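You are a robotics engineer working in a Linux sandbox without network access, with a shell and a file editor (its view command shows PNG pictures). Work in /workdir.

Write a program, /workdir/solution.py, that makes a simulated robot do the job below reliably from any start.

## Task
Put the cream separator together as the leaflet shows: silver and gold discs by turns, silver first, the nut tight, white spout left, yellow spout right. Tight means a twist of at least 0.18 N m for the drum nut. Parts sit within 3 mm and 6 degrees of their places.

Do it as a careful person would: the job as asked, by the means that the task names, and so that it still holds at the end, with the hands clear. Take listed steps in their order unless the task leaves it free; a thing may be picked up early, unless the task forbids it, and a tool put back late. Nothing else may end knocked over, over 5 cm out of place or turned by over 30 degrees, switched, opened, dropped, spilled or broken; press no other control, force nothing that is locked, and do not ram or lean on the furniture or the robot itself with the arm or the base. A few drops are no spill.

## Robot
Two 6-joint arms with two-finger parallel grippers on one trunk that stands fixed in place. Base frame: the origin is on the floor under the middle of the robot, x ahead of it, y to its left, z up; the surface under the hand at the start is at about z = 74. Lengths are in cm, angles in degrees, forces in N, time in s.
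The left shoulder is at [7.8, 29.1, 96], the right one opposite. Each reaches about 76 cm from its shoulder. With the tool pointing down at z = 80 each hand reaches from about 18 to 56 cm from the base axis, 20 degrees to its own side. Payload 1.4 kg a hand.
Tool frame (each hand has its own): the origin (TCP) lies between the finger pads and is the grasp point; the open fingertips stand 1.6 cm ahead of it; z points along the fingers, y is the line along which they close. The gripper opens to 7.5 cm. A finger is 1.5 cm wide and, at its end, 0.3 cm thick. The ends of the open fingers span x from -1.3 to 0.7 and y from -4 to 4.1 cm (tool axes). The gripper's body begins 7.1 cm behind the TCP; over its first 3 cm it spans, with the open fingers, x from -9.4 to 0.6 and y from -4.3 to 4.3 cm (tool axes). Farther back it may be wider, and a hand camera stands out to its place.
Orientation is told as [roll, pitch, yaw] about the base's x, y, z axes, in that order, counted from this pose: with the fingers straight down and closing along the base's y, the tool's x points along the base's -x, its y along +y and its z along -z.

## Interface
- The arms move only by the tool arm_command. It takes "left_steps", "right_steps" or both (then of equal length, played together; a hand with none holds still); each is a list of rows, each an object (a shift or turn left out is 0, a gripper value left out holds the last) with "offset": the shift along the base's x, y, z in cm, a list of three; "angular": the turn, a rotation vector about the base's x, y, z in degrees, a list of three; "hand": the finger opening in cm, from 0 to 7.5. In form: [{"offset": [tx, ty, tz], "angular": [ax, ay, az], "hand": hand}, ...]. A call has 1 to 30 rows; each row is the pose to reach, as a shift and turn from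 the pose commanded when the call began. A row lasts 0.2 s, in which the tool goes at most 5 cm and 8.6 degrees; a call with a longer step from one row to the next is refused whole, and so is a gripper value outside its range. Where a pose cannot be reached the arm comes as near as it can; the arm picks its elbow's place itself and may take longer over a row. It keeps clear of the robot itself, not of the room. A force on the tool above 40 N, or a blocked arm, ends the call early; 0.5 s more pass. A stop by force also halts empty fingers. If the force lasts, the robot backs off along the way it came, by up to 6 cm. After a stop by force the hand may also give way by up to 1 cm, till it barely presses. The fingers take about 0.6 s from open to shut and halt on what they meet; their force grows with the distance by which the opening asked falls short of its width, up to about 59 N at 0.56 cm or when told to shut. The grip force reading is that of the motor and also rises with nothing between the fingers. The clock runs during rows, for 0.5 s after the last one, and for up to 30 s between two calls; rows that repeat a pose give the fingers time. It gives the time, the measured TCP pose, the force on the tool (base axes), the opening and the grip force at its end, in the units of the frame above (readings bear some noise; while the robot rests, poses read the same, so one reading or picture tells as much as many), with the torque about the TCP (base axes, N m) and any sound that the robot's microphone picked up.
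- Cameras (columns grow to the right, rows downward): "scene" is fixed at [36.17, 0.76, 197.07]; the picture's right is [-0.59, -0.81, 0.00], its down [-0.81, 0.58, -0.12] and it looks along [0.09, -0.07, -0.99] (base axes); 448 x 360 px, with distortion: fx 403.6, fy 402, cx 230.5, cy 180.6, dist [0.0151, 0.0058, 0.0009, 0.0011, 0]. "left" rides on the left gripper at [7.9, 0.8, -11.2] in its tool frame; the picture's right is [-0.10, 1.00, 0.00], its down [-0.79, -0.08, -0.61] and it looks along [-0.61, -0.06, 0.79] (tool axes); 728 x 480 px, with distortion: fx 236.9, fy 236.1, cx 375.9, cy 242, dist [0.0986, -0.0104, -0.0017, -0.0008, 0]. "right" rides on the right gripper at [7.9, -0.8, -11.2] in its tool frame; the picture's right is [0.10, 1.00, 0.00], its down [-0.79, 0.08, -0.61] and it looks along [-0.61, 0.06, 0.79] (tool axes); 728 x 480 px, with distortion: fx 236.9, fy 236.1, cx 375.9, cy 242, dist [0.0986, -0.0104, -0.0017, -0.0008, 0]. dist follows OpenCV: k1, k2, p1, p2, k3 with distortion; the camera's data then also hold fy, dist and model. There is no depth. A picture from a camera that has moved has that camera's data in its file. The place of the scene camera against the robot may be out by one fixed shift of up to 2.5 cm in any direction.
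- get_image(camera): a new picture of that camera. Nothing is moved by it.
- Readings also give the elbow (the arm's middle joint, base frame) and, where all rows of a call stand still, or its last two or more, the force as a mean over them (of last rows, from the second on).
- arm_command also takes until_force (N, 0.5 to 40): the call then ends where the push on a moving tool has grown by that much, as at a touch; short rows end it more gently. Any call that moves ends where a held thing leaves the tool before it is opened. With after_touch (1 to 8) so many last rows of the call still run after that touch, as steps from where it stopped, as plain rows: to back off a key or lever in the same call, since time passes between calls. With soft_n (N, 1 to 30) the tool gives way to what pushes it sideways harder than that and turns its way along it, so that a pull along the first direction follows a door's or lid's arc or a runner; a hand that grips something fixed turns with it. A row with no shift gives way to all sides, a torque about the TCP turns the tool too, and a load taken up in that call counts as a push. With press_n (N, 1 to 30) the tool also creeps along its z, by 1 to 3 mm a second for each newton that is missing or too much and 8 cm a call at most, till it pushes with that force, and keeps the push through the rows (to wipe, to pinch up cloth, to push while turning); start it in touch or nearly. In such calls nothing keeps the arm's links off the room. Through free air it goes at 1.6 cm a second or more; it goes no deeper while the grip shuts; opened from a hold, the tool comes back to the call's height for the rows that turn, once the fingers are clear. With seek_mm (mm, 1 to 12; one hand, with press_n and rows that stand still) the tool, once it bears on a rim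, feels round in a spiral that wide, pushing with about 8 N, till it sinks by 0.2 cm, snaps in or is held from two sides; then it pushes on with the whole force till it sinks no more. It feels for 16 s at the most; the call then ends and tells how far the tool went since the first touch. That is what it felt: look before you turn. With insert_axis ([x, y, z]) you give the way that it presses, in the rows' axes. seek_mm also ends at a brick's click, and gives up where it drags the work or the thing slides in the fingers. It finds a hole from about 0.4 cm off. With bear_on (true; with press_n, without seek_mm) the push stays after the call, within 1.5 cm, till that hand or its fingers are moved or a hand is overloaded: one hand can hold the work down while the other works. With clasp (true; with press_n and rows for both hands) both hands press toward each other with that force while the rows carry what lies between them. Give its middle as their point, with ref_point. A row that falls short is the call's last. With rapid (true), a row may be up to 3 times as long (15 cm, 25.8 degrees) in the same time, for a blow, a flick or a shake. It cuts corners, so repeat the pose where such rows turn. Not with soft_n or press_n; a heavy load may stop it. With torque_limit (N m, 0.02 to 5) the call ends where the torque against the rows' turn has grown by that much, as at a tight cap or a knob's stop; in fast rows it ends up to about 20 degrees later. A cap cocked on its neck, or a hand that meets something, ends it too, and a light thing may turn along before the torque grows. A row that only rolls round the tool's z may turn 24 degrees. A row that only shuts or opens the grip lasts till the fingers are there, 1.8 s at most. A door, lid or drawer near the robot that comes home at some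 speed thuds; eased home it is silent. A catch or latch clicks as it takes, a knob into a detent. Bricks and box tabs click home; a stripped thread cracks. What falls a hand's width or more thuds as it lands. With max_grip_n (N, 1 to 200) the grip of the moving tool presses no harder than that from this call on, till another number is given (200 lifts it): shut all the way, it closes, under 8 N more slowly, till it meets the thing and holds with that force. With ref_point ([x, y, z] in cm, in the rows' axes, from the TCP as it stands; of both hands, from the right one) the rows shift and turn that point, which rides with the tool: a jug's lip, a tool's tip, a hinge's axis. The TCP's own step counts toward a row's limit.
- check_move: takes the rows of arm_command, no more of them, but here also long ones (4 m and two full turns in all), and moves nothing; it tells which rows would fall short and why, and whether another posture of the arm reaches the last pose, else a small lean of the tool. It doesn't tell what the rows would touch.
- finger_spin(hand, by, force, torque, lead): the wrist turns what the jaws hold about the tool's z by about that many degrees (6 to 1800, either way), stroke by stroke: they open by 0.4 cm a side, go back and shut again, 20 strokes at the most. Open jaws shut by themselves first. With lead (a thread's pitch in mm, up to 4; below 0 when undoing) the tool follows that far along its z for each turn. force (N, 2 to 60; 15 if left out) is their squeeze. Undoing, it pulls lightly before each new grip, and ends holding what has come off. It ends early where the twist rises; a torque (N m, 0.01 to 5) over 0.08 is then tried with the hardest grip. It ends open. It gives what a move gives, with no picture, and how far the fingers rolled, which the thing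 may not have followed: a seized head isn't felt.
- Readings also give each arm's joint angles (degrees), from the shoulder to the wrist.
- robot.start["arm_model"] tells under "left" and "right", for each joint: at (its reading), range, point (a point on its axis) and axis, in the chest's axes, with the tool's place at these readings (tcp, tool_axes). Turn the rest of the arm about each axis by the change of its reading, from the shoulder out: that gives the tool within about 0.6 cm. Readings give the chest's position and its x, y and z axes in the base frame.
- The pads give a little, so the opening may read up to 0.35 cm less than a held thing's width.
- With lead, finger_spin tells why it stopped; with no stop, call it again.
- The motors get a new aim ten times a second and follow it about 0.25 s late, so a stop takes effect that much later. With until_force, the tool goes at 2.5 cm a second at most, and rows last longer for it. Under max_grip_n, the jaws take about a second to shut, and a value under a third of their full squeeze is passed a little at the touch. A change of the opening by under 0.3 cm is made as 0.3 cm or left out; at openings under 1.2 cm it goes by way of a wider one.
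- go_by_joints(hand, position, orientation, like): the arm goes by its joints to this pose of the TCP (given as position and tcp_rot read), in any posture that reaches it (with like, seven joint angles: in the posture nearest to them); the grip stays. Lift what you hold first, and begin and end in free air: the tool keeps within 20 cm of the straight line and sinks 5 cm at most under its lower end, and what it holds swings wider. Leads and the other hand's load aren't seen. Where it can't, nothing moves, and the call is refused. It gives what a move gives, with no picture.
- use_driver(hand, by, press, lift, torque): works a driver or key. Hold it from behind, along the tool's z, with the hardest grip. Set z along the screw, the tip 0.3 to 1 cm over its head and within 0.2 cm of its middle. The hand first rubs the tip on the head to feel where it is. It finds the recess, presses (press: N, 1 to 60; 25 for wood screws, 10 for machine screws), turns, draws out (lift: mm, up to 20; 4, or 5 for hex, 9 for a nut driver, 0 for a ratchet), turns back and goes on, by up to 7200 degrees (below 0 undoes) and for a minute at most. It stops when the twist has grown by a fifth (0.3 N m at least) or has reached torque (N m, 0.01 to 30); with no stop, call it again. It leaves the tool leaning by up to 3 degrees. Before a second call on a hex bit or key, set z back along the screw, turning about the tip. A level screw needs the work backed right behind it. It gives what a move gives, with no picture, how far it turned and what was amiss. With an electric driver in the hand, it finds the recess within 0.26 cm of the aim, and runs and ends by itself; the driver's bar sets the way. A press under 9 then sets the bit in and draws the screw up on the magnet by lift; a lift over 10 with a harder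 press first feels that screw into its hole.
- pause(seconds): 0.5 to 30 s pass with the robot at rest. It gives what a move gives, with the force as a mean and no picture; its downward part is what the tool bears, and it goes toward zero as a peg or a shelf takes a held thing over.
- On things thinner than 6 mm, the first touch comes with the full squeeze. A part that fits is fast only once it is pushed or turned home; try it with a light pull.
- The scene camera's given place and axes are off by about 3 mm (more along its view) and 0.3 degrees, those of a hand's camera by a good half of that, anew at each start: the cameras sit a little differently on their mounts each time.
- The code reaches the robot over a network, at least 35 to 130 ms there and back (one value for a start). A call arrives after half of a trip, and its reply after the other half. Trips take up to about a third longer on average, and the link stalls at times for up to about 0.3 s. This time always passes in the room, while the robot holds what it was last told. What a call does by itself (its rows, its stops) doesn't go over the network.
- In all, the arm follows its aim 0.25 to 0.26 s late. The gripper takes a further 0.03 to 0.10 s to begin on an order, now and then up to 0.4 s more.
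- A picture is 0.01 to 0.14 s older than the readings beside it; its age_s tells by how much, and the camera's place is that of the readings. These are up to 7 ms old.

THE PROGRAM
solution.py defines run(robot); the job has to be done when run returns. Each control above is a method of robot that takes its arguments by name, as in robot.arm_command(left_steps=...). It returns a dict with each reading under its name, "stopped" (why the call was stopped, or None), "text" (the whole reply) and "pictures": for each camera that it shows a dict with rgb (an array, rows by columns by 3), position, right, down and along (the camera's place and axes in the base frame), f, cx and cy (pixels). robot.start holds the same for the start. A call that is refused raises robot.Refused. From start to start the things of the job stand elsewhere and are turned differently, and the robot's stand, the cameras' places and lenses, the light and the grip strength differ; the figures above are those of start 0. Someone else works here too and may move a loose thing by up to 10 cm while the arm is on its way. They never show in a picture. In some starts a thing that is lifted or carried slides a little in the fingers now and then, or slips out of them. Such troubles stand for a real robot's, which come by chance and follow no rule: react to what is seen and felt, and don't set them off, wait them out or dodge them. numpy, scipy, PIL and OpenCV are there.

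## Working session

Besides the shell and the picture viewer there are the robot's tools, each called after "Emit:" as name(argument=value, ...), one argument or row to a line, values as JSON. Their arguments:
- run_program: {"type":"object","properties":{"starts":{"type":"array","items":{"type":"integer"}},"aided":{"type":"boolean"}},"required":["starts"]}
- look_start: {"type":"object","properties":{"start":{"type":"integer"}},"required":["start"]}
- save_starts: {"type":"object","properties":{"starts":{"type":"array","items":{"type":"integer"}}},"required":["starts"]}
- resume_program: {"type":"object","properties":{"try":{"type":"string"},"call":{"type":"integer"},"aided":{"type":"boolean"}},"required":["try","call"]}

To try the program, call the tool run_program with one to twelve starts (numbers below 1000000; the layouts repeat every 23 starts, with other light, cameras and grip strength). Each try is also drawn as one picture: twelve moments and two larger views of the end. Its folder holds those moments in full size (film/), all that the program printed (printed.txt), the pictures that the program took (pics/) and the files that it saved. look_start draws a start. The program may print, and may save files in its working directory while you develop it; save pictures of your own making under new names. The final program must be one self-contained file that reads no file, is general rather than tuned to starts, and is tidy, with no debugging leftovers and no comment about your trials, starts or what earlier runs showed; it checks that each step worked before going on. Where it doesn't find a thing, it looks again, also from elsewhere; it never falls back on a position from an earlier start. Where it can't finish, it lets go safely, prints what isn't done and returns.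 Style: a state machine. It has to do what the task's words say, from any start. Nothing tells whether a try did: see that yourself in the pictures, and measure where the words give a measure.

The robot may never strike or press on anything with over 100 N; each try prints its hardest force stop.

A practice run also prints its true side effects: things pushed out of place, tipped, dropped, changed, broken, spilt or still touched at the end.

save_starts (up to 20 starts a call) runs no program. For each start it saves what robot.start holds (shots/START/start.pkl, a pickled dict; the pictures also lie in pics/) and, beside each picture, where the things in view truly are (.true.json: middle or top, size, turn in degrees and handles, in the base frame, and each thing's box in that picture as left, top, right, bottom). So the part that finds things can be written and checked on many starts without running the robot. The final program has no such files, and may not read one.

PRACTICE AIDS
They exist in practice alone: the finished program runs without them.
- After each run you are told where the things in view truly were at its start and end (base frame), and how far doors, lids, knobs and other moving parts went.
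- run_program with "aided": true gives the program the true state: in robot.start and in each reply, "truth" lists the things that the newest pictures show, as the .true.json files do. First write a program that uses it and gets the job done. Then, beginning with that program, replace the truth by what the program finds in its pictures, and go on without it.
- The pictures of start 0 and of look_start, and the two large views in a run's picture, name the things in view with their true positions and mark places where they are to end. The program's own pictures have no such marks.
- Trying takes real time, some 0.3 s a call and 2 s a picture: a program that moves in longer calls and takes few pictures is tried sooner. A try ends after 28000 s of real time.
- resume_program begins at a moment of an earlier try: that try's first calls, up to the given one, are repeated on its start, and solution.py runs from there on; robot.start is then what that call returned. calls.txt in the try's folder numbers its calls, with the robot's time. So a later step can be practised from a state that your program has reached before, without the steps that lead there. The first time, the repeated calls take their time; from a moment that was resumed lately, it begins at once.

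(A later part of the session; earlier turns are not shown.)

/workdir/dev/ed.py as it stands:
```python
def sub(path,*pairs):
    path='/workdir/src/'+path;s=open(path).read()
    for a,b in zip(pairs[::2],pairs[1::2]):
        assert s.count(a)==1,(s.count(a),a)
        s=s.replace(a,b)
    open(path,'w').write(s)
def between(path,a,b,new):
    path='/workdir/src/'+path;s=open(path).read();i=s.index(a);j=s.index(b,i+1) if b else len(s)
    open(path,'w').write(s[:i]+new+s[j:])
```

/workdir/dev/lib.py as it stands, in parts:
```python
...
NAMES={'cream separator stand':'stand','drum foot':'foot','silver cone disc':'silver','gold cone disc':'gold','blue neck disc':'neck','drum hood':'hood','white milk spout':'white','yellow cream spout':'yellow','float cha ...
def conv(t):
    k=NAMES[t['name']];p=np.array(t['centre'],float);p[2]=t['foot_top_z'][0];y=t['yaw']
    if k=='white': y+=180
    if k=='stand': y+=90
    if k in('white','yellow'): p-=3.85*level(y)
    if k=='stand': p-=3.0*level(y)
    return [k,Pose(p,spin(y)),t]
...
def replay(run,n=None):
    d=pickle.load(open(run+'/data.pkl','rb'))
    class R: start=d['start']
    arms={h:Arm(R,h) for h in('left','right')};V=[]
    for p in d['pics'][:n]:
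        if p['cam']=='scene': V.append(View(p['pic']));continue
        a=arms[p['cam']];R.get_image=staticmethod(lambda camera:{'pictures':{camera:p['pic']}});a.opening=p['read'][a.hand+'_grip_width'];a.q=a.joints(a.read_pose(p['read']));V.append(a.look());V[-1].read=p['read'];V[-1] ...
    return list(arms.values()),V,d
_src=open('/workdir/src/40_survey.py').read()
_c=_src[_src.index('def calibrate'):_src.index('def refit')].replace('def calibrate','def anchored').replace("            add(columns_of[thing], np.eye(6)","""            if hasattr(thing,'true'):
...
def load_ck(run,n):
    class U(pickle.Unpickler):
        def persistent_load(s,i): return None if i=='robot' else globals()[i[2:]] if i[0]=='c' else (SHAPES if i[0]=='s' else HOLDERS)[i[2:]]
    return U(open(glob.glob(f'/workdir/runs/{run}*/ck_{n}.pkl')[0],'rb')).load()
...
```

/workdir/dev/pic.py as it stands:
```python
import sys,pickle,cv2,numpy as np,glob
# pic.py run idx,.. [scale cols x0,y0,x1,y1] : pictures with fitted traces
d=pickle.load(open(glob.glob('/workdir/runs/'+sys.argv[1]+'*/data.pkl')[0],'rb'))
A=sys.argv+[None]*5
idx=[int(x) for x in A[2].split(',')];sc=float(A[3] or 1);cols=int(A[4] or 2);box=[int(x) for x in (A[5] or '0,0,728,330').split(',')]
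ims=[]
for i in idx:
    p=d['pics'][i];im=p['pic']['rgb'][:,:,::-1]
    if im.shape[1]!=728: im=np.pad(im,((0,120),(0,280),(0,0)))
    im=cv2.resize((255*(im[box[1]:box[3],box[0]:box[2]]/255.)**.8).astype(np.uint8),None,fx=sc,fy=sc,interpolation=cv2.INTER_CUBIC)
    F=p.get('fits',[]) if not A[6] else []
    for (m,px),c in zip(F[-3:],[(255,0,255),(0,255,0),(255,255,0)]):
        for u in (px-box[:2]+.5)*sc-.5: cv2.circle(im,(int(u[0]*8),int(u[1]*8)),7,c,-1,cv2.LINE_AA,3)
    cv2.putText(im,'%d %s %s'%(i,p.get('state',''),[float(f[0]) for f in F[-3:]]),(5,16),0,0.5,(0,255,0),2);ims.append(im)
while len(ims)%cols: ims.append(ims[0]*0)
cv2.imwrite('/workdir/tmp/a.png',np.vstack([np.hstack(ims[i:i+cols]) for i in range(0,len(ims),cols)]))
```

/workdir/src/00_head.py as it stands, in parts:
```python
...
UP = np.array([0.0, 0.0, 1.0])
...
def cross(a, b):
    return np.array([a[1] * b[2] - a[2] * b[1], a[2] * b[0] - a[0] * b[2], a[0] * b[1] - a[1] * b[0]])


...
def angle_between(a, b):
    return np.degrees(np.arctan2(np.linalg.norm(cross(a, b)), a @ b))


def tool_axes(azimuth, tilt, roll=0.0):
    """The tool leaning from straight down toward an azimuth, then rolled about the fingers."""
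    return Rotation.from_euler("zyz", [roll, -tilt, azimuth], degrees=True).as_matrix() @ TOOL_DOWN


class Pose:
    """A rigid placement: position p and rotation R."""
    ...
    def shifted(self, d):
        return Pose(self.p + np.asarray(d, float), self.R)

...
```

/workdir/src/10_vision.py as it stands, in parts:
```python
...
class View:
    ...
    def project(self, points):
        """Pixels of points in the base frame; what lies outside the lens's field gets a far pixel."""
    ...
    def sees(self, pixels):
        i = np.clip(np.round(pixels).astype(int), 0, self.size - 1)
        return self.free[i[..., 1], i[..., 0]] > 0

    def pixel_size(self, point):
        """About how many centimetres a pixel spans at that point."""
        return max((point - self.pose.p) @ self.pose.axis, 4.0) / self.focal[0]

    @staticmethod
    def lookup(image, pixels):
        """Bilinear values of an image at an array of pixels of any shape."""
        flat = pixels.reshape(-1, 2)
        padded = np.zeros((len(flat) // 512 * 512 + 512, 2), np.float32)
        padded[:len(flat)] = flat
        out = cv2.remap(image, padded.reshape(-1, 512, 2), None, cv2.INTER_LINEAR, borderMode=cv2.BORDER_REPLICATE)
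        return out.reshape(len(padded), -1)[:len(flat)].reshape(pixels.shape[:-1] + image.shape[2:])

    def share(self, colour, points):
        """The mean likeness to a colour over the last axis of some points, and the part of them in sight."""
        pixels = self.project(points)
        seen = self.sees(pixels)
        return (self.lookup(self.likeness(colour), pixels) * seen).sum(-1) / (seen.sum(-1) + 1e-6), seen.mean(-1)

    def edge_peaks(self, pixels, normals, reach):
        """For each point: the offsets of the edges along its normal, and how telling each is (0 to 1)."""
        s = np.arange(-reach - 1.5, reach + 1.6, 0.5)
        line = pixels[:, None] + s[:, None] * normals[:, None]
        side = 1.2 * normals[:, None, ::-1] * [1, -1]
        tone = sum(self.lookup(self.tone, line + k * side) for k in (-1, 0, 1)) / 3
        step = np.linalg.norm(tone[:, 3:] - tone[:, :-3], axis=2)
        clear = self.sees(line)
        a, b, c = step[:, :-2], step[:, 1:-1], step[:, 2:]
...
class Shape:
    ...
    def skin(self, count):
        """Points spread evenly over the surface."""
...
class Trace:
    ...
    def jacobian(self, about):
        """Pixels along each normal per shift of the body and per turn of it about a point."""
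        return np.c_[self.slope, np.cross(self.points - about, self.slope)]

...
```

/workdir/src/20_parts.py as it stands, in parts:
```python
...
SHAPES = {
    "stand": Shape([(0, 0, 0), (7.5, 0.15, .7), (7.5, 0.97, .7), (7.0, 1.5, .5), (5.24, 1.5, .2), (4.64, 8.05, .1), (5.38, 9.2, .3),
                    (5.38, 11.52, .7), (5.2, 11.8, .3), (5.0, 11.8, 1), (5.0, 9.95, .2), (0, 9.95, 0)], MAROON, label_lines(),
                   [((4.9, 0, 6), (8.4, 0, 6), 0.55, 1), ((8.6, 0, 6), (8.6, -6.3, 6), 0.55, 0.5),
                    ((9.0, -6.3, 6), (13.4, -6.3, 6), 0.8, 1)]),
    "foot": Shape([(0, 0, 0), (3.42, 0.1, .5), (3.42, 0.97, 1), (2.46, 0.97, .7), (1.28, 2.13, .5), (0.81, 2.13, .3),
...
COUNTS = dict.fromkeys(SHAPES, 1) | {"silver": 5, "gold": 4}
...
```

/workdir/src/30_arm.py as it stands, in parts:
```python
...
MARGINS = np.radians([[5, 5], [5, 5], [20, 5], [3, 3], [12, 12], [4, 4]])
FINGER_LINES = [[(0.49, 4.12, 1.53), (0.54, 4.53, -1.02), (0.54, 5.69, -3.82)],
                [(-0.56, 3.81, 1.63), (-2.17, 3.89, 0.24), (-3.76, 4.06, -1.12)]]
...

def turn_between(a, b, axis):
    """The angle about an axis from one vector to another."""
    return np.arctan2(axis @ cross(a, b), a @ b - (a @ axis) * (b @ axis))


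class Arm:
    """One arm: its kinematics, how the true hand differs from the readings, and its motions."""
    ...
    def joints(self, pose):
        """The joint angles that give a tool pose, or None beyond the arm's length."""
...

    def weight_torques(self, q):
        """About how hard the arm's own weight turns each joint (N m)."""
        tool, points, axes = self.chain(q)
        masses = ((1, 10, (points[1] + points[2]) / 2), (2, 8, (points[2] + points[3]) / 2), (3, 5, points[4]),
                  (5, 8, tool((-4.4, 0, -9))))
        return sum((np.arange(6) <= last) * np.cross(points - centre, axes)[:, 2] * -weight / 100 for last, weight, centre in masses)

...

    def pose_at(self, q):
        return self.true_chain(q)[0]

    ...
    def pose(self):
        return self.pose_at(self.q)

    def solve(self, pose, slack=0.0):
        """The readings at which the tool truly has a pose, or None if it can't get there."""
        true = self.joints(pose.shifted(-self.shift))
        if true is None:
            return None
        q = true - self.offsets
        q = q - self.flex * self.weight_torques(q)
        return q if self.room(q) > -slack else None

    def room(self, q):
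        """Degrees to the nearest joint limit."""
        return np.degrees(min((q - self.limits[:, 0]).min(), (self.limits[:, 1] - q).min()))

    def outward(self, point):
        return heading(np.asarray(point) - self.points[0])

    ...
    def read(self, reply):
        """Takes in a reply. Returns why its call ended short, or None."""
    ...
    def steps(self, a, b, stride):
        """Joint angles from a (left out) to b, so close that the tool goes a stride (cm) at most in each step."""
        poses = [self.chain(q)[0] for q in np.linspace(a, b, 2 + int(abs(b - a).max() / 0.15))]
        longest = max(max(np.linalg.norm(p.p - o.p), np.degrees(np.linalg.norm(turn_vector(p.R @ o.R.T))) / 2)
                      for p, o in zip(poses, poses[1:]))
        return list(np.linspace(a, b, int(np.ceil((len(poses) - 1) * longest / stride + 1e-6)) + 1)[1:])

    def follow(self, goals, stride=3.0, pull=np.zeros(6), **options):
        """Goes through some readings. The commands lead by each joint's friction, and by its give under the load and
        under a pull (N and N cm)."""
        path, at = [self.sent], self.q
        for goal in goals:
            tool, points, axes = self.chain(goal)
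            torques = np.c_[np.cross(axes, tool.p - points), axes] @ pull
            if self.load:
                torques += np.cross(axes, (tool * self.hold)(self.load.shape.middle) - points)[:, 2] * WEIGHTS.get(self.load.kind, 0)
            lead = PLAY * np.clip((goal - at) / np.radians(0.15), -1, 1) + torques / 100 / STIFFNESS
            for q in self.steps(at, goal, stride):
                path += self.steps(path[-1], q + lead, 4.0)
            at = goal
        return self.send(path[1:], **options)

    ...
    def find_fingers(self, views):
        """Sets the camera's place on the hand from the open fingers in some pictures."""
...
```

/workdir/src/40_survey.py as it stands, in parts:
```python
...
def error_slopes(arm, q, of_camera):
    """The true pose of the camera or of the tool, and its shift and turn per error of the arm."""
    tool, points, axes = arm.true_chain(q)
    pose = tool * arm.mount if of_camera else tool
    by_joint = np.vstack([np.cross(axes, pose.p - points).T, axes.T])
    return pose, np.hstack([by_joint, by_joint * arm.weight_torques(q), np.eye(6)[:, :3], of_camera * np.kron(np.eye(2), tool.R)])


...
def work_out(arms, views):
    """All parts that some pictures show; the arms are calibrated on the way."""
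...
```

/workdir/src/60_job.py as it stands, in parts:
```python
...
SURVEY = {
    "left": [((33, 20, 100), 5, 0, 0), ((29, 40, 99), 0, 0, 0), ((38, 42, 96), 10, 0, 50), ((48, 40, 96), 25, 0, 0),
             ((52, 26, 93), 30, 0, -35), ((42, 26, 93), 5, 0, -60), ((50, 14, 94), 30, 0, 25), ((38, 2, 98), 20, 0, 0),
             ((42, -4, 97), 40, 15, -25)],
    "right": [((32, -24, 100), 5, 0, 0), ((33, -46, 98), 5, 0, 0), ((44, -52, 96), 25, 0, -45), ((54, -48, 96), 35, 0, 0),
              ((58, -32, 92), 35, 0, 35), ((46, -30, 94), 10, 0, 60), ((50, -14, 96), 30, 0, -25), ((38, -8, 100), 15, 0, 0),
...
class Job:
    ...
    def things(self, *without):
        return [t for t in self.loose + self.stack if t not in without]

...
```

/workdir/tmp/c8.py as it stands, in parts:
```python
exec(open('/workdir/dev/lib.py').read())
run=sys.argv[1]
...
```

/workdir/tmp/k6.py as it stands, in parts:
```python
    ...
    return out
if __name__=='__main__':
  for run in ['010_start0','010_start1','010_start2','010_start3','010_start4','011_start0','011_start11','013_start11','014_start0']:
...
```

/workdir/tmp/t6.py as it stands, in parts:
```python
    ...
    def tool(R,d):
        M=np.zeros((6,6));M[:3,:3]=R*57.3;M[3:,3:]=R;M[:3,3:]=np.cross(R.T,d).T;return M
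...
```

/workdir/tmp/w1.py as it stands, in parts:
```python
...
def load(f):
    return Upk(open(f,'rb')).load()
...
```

```bash
cd /workdir; cp -r src old/src6; cat > tmp/e3.py <<'E'
import sys; sys.path.insert(0,'/workdir/dev')
from ed import *
between('30_arm.py','    def weight_torques','    def pose_at','''    @staticmethod
    def weight_torques(tool, points, axes):
        """About how hard the arm's own weight turns each joint (N m)."""
        centres = np.array([(points[1] + points[2]) / 2, (points[2] + points[3]) / 2, points[4], tool((-4.4, 0, -9))])
        levers = centres[:, None] - points
        return (BORNE * (levers[..., 0] * axes[:, 1] - levers[..., 1] * axes[:, 0])).sum(0) / 100

    def errors(self, q):
        """How far the joints truly are from some readings: by their zeros, their flex and a shift of the tool."""
        chain = self.chain(q)
        return self.offsets + self.flex * self.weight_torques(*chain) + np.linalg.solve(jacobian(*chain), np.r_[self.shift, 0, 0, 0])

    def true_chain(self, q):
        return self.chain(q + self.errors(q))

''')
between('30_arm.py','        true = self.joints(pose.shifted(-self.shift))','    def room','''        true = q = self.joints(pose)
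        for _ in range(8):
            if true is None or self.room(q) < -20:
                return None
            q, last = true - self.errors(np.clip(q, *(self.limits + [-0.05, 0.05]).T)), q
            if abs(q - last).max() < 0.002:
                break
        return q if self.room(q) > -slack else None

''')
sub('30_arm.py','[20, 5]','[44, 5]',
'''FINGER_LINES =''','''BORNE = np.array([[10], [8], [5], [8]]) * (np.arange(6) <= [[1], [2], [3], [5]])    # N of each link that each joint bears
DRIFT = np.radians(1.0)     # how far a joint's error can follow the posture in one row
FINGER_LINES =''',
'''def turn_between(''','''def jacobian(tool, points, axes):
    """The tool's shift and turn per turn of each joint."""
    return np.vstack([np.cross(axes, tool.p - points).T, axes.T])


def turn_between(''',
'''            torques = np.c_[np.cross(axes, tool.p - points), axes] @ pull
''','''            torques = pull @ jacobian(tool, points, axes)
''','''        poses = [self.chain(q)[0] for q in np.linspace(a, b, 2 + int(abs(b - a).max() / 0.15))]
''','''        samples = np.linspace(a, b, 2 + int(abs(b - a).max() / 0.15))
        poses, drift = [self.chain(q)[0] for q in samples], abs(np.diff([self.errors(q) for q in samples], axis=0)).max()
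''','''int(np.ceil((len(poses) - 1) * longest / stride + 1e-6))''','''int(np.ceil((len(poses) - 1) * max(longest / stride, drift / DRIFT) + 1e-6))''')
sub('40_survey.py','''    by_joint = np.vstack([np.cross(axes, pose.p - points).T, axes.T])
    return pose, np.hstack([by_joint, by_joint * arm.weight_torques(q),''','''    by_joint = jacobian(pose, points, axes)
    return pose, np.hstack([by_joint, by_joint * arm.weight_torques(*arm.chain(q)),''')
E
python3 tmp/e3.py; cat > tmp/c9.py <<'E'
exec(open('/workdir/dev/lib.py').read())
d=pickle.load(open('runs/035_start13/data.pkl','rb'))
class R: start=d['start']
for h in('left','right'):
    a=Arm(R,h);print(a.weight_torques(*a.chain(a.q)))
    for place,tilt,swing,roll in SURVEY[h]:
        q=a.joints(Pose(place,tool_axes(a.outward(place)+swing,tilt,roll)));print(h,place,tilt,np.degrees(q).round(),'%.0f'%a.room(q))
    print(np.degrees(a.joints(Pose((28, 44 * a.side, 103), tool_axes(32 * a.side, 10)))))
E
python3 tmp/c9.py; ls tmp/*.py | tr '\n' ' '
```

```text
[ 0.    5.92  4.42  0.19 -0.    0.  ]
left (33, 20, 100) 5 [20.  9. 90. 76. 90. -0.] 9
left (29, 40, 99) 0 [-24.   5.  97.  78.  90.  -0.] 7
left (38, 42, 96) 10 [-26.  13.  95.  63.  89.  44.] 22
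left (48, 40, 96) 25 [-13.  22.  84.  49.  90.  -0.] 36
left (52, 26, 93) 30 [  8.  24.  91.  36.  92. -32.] 45
left (42, 26, 93) 5 [ 12.  21.  91.  63.  91. -54.] 22
left (50, 14, 94) 30 [17. 25. 86. 39. 89. 23.] 40
left (38, 2, 98) 20 [41. 25. 73. 61. 90. -0.] 24
left (42, -4, 97) 40 [ 48.  25.  83.  34. 103.  -9.] 37
[-32.45  -1.04  93.3   77.74  89.92  -0.45]
[ 0.    5.4   4.45  0.21  0.   -0.  ]
right (32, -24, 100) 5 [13.  4. 95. 76. 90.  0.] 9
right (33, -46, 98) 5 [-31.  14.  88.  73.  90.   0.] 12
right (44, -52, 96) 25 [-35.  21.  86.  48.  88.  41.] 37
right (54, -48, 96) 35 [-21.  32.  73.  41.  90.   0.] 27
right (58, -32, 92) 35 [  1.  33.  81.  31.  92. -32.] 35
right (46, -30, 94) 10 [  6.  25.  83.  62.  91. -55.] 23
right (50, -14, 96) 30 [17. 25. 81. 44. 89. 23.] 35
right (38, -8, 100) 15 [35. 22. 73. 70. 90.  0.] 15
right (42, 0, 97) 40 [ 45.  19.  91.  32. 103.  -9.] 45
[-32.44  -1.05  93.3   77.74  89.92  -0.43]
tmp/b1.py tmp/c1.py tmp/c2.py tmp/c3.py tmp/c4.py tmp/c5.py tmp/c6.py tmp/c7.py tmp/c8.py tmp/c9.py tmp/d1.py tmp/e1.py tmp/e2.py tmp/e3.py tmp/f1.py tmp/f2.py tmp/f3.py tmp/g1.py tmp/g2.py tmp/geo.py tmp/h1.py tmp/h2.py tmp/h3.py tmp/h4.py tmp/h5.py tmp/h6.py tmp/h7.py tmp/h8.py tmp/h9.py tmp/hook1.py tmp/k1.py tmp/k2.py tmp/k3.py tmp/k4.py tmp/k5.py tmp/k6.py tmp/k7.py tmp/k8.py tmp/k9.py tmp/m3.py tmp/mont.py tmp/p1.py tmp/p2.py tmp/p3.py tmp/p4.py tmp/q1.py tmp/q10.py tmp/q11.py tmp/q12.py tmp/q2.py tmp/q3.py tmp/q4.py tmp/q5.py tmp/q6.py tmp/q7.py tmp/q8.py tmp/q9.py tmp/t1.py tmp/t10.py tmp/t11.py tmp/t2.py tmp/t3.py tmp/t4.py tmp/t5.py tmp/t6.py tmp/t7.py tmp/t8.py tmp/t9.py tmp/tab.py tmp/w1.py 
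```

```bash
cd /workdir; grep -n "def replay" -A8 dev/lib.py | cut -c1-330 | tail -4; for r in runs/*; do python3 - $r <<'E'
import sys,os
r=sys.argv[1]
if os.path.exists(r+'/data.pkl') and os.path.exists(r+'/calls.txt'):
    L=open(r+'/calls.txt').read().split('\n');n=sum('get_image' in l for l in L[:40])
    if n>=17: print(r[5:],end=' ')
E
done; echo; du -sh runs; df -h /workdir | tail -1
```

```text
42-        if p['cam']=='scene': V.append(View(p['pic']));continue
43-        a=arms[p['cam']];R.get_image=staticmethod(lambda camera:{'pictures':{camera:p['pic']}});a.opening=p['read'][a.hand+'_grip_width'];a.q=a.joints(a.read_pose(p['read']));V.append(a.look());V[-1].read=p['read'];V[-1].truth=p['truth']
44-    return list(arms.values()),V,d
45-_src=open('/workdir/src/40_survey.py').read()
005_start0 007_start0 007_start10 007_start2 008_start0 008_start21 008_start25 010_start0 010_start1 010_start2 010_start3 010_start4 010_start5 011_start0 011_start11 012_start11 013_start11 014_start0 015_start0 016_start0 017_start0 018_start0 019_start0 020_start0 021_start0 022_start0 023_start0 024_start0 025_start0 027_start0 028_start0 029_start0 030_start0 031_start0 032_start0 033_start0 033_start1 033_start2 034_start1 035_start13 035_start15 035_start3 035_start4 035_start6 035_start7 036_start13 037_start13 038_start13 039_start13 040_start13 
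15G	runs
/dev/vda        252G   19G   63G  24% /
```

```bash
cd /workdir; cat > tmp/s1.py <<'E'
exec(open('/workdir/dev/lib.py').read())
def survey(run):
    arms,V,d=replay('runs/'+run,18)
    for a in arms: a.find_fingers([v for v in V if v.arm is a])
    t0=time.time();T=work_out(arms,V)
    return arms,V,T,d,time.time()-t0
if __name__=='__main__':
  for run in sys.argv[1:]:
    arms,V,T,d,t=survey(run)
    miss=Counter(COUNTS)-Counter(t.kind for t in T)
    G={}
    for v in V:
        for x in (v.truth or {'things':[]})['things'] if isinstance(v.truth,dict) else v.truth or []:
            if x['name'] in NAMES: G[tuple(x['centre'])]=conv(x)
    err=[]
    for th in T:
        g=[np.linalg.norm((g[1].p-th.pose.p)[:2]) for g in G.values() if g[0]==th.kind]
        if g: err.append((round(min(g),2),th.kind))
    print(run,'%.0fs'%t,'missing',dict(miss),'err med %.2f'%np.median([e[0] for e in err] or [0]),[(float(e),k) for e,k in sorted(err)[-3:]],'few',[(t.kind,len(t.sightings)) for t in T if len(t.sightings)<3],'lean',[(t.kind,round(angle_between(UP,t.pose.axis))) for t in T if angle_between(UP,t.pose.axis)>3],flush=True)
E
export OMP_NUM_THREADS=1 OPENBLAS_NUM_THREADS=1; (python3 tmp/s1.py 035_start3 035_start4 035_start6 > tmp/o1 2>&1 &) ; python3 tmp/s1.py 035_start7 035_start13 035_start15; sleep 5; cat tmp/o1; python3 dev/pic.py 035_start6 0,6,7,8 1 2
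```

```text
035_start7 23s missing {'foot': 1, 'plug': 1} err med 0.49 [(0.63, 'gold'), (0.67, 'gold'), (0.68, 'silver')] few [('silver', 2), ('nut', 1)] lean []
035_start13 22s missing {} err med 0.33 [(0.41, 'gold'), (0.45, 'silver'), (0.54, 'neck')] few [('gold', 2), ('silver', 2), ('gold', 2), ('gold', 2), ('silver', 2), ('nut', 1), ('plug', 2)] lean [('chamber', 8), ('neck', 12)]
035_start15 22s missing {'foot': 1, 'bowl': 1} err med 0.23 [(0.35, 'yellow'), (0.45, 'chamber'), (0.46, 'white')] few [('silver', 2), ('silver', 2), ('nut', 1)] lean [('chamber', 8), ('neck', 11)]
035_start3 27s missing {} err med 0.15 [(0.28, 'gold'), (0.29, 'gold'), (0.3, 'silver')] few [('silver', 2), ('nut', 2)] lean [('chamber', 7), ('plug', 5)]
035_start4 25s missing {'nut': 1, 'yellow': 1, 'plug': 1} err med 0.07 [(0.35, 'bowl'), (0.35, 'white'), (92.88, 'gold')] few [('gold', 1), ('white', 2)] lean []
```

View /workdir/tmp/a.png

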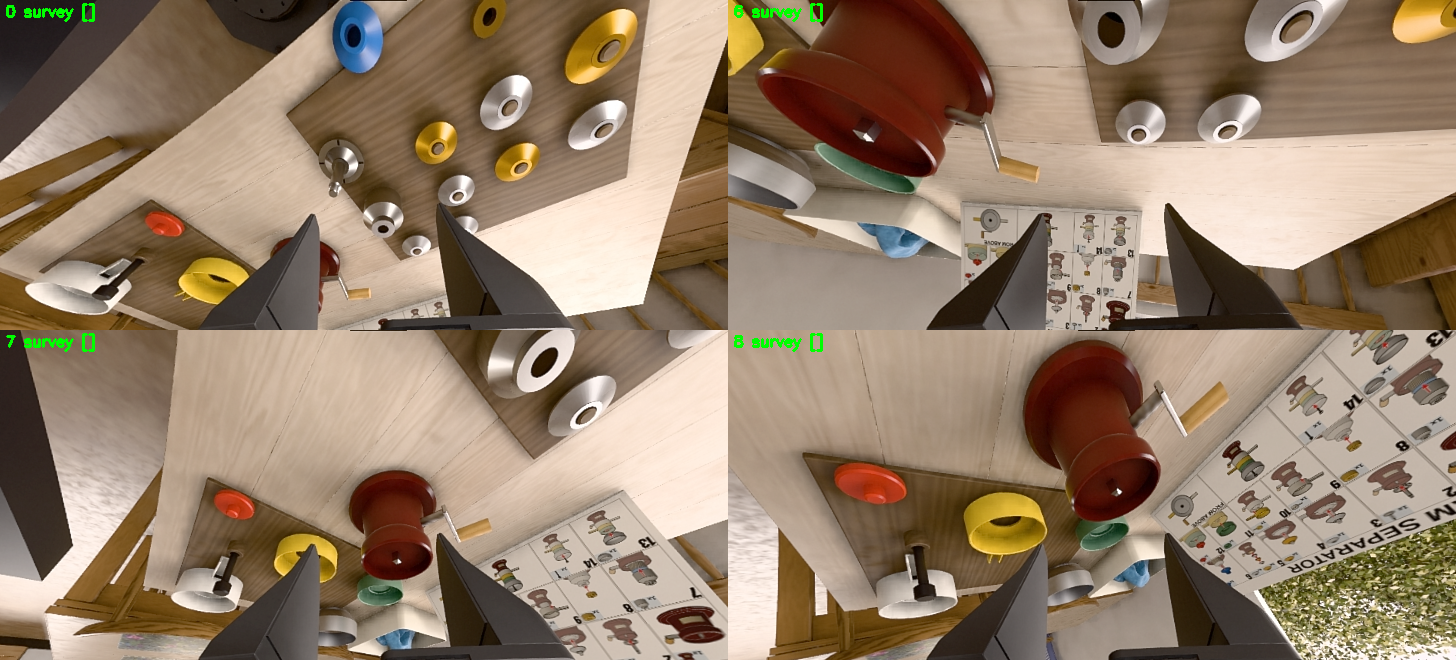

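```bash
cd /workdir; cat > tmp/s2.py <<'E'
exec(open('/workdir/tmp/s1.py').read().split('if __name__')[0])
import hashlib
def cached(run):
    f='tmp/sv_%s.pkl'%run
    arms,V,d=replay('runs/'+run,18)
    P=d['pics'][18] if len(d['pics'])>18 else None
    j=load_ck(run,38)
    for v in V:
        a=getattr(j,v.arm.hand);v.pose=a.pose_at(v.q)*a.mount
    return j,V,d
for run in sys.argv[1:]:
    j,V,d=cached(run)
    G={}
    for v in V:
        for x in v.truth or []:
            if x['name'] in NAMES: G[tuple(x['centre'])]=conv(x)
    T={t.kind:t.pose for t in j.things()};T.update({g[0]:g[1] for g in G.values() if g[0] not in T})
    for h in('left','right'):
        W=[v for v in V if v.arm.hand==h];out=[]
        def stat(name,pts,far=40):
            H=[]
            for v in W:
                px=v.project(pts);ok=v.sees(px)&(np.linalg.norm(pts-v.pose.p,axis=1)<far)
                if ok.sum()>3: H.append(np.stack([v.lookup(x,px[ok]) for x in v.hues],1))
            if H: out.append('%s %s'%(name,np.median(np.vstack(H),0)))
        m=np.zeros((480,728),bool);m[270:310,290:310]=1;m[270:310,450:475]=1
        if h=='right': m=m[:,::-1];m=np.roll(m,24,1)
        out.append('fing %s'%np.median(np.vstack([np.stack([x[m] for x in v.hues],1) for v in W]),0))
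        stat('table',np.array([(x,y,74) for x in range(32,70,2) for y in range(-16,6,2)],float))
        for k in(('foot','hood','nut') if h=='left' else('bowl','white','plug')):
            if k in T: stat(k,T[k](0.9*(SHAPES[k].skin(60)-SHAPES[k].middle)+SHAPES[k].middle))
        print(run[4:],h[0],' '.join(out))
E
export OMP_NUM_THREADS=1 OPENBLAS_NUM_THREADS=1; python3 tmp/s2.py 035_start3 035_start4 035_start6 035_start7 035_start13 035_start15 2>&1 | sed 's/  */ /g'
```

```text
start3 l fing [ 0.07 -0.12 -1.94] table [ 0.09 -0.15 -0.41] foot [ 0.09 -0.17 -1.07] hood [ 0.07 -0.13 -0.82] nut [ 0.31 -1.51 -0.92]
start3 r fing [ 0.05 -0.13 -1.73] table [ 0.08 -0.14 -0.21] bowl [ 0.04 -0.1 -1.09] white [ 0. -0.11 -0.72] plug [ 0.25 -0.52 -2.16]
start4 l fing [ 0.11 -0.24 -1.78] table [ 0.12 -0.19 -0.44] foot [ 0.09 -0.16 -0.66] hood [ 0.09 -0.16 -0.64]
start4 r fing [ 0.09 -0.22 -1.5 ] table [ 0.18 -0.23 -0.6 ] bowl [ 0.13 -0.23 -0.98] white [ 0.06 -0.18 -0.71] plug [ 0.38 -0.81 -2.07]
start6 l fing [ 0.22 -0.18 -1.74] table [ 0.16 -0.17 -0.24] foot [ 0.21 -0.27 -1.07] hood [ 0.19 -0.23 -1.01] nut [ 0.38 -1.7 -1.08]
start6 r fing [ 0.16 -0.2 -1.55] table [ 0.11 -0.14 -0.33] bowl [ 0.09 -0.12 -0.87] white [ 0.04 -0.11 -0.61]
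start7 l fing [ 0.1 -0.19 -1.51] table [ 0.12 -0.2 -0.3 ] foot [ 0.12 -0.24 -0.85] hood [ 0.11 -0.21 -0.79] nut [ 0.31 -1.62 -1.12]
start7 r fing [ 0.13 -0.28 -1.37] table [ 0.13 -0.21 -0.24] bowl [ 0.13 -0.25 -0.91] white [ 0.05 -0.16 -0.57]
start13 l fing [ 0.08 -0.05 -1.19] table [ 0.13 -0.15 -0.33] foot [ 0.12 -0.14 -0.79] hood [ 0.09 -0.11 -0.62] nut [ 0.31 -1.05 -0.67]
start13 r fing [ 0.04 -0.04 -1.22] table [ 0.1 -0.12 -0.23] bowl [ 0.08 -0.1 -0.83] white [ 0.03 -0.07 -0.66] plug [ 0.25 -0.35 -1.93]
start15 l fing [ 0.09 -0.16 -1.81] table [ 0.07 -0.13 -0.21] foot [ 0.09 -0.18 -0.87] hood [ 0.08 -0.15 -0.83] nut [ 0.31 -1.58 -1.09]
start15 r fing [ 0.04 -0.12 -1.58] table [ 0.07 -0.1 -0.15] bowl [ 0.09 -0.19 -1.02] white [-0.01 -0.04 -0.51] plug [ 0.22 -0.42 -2.05]
```

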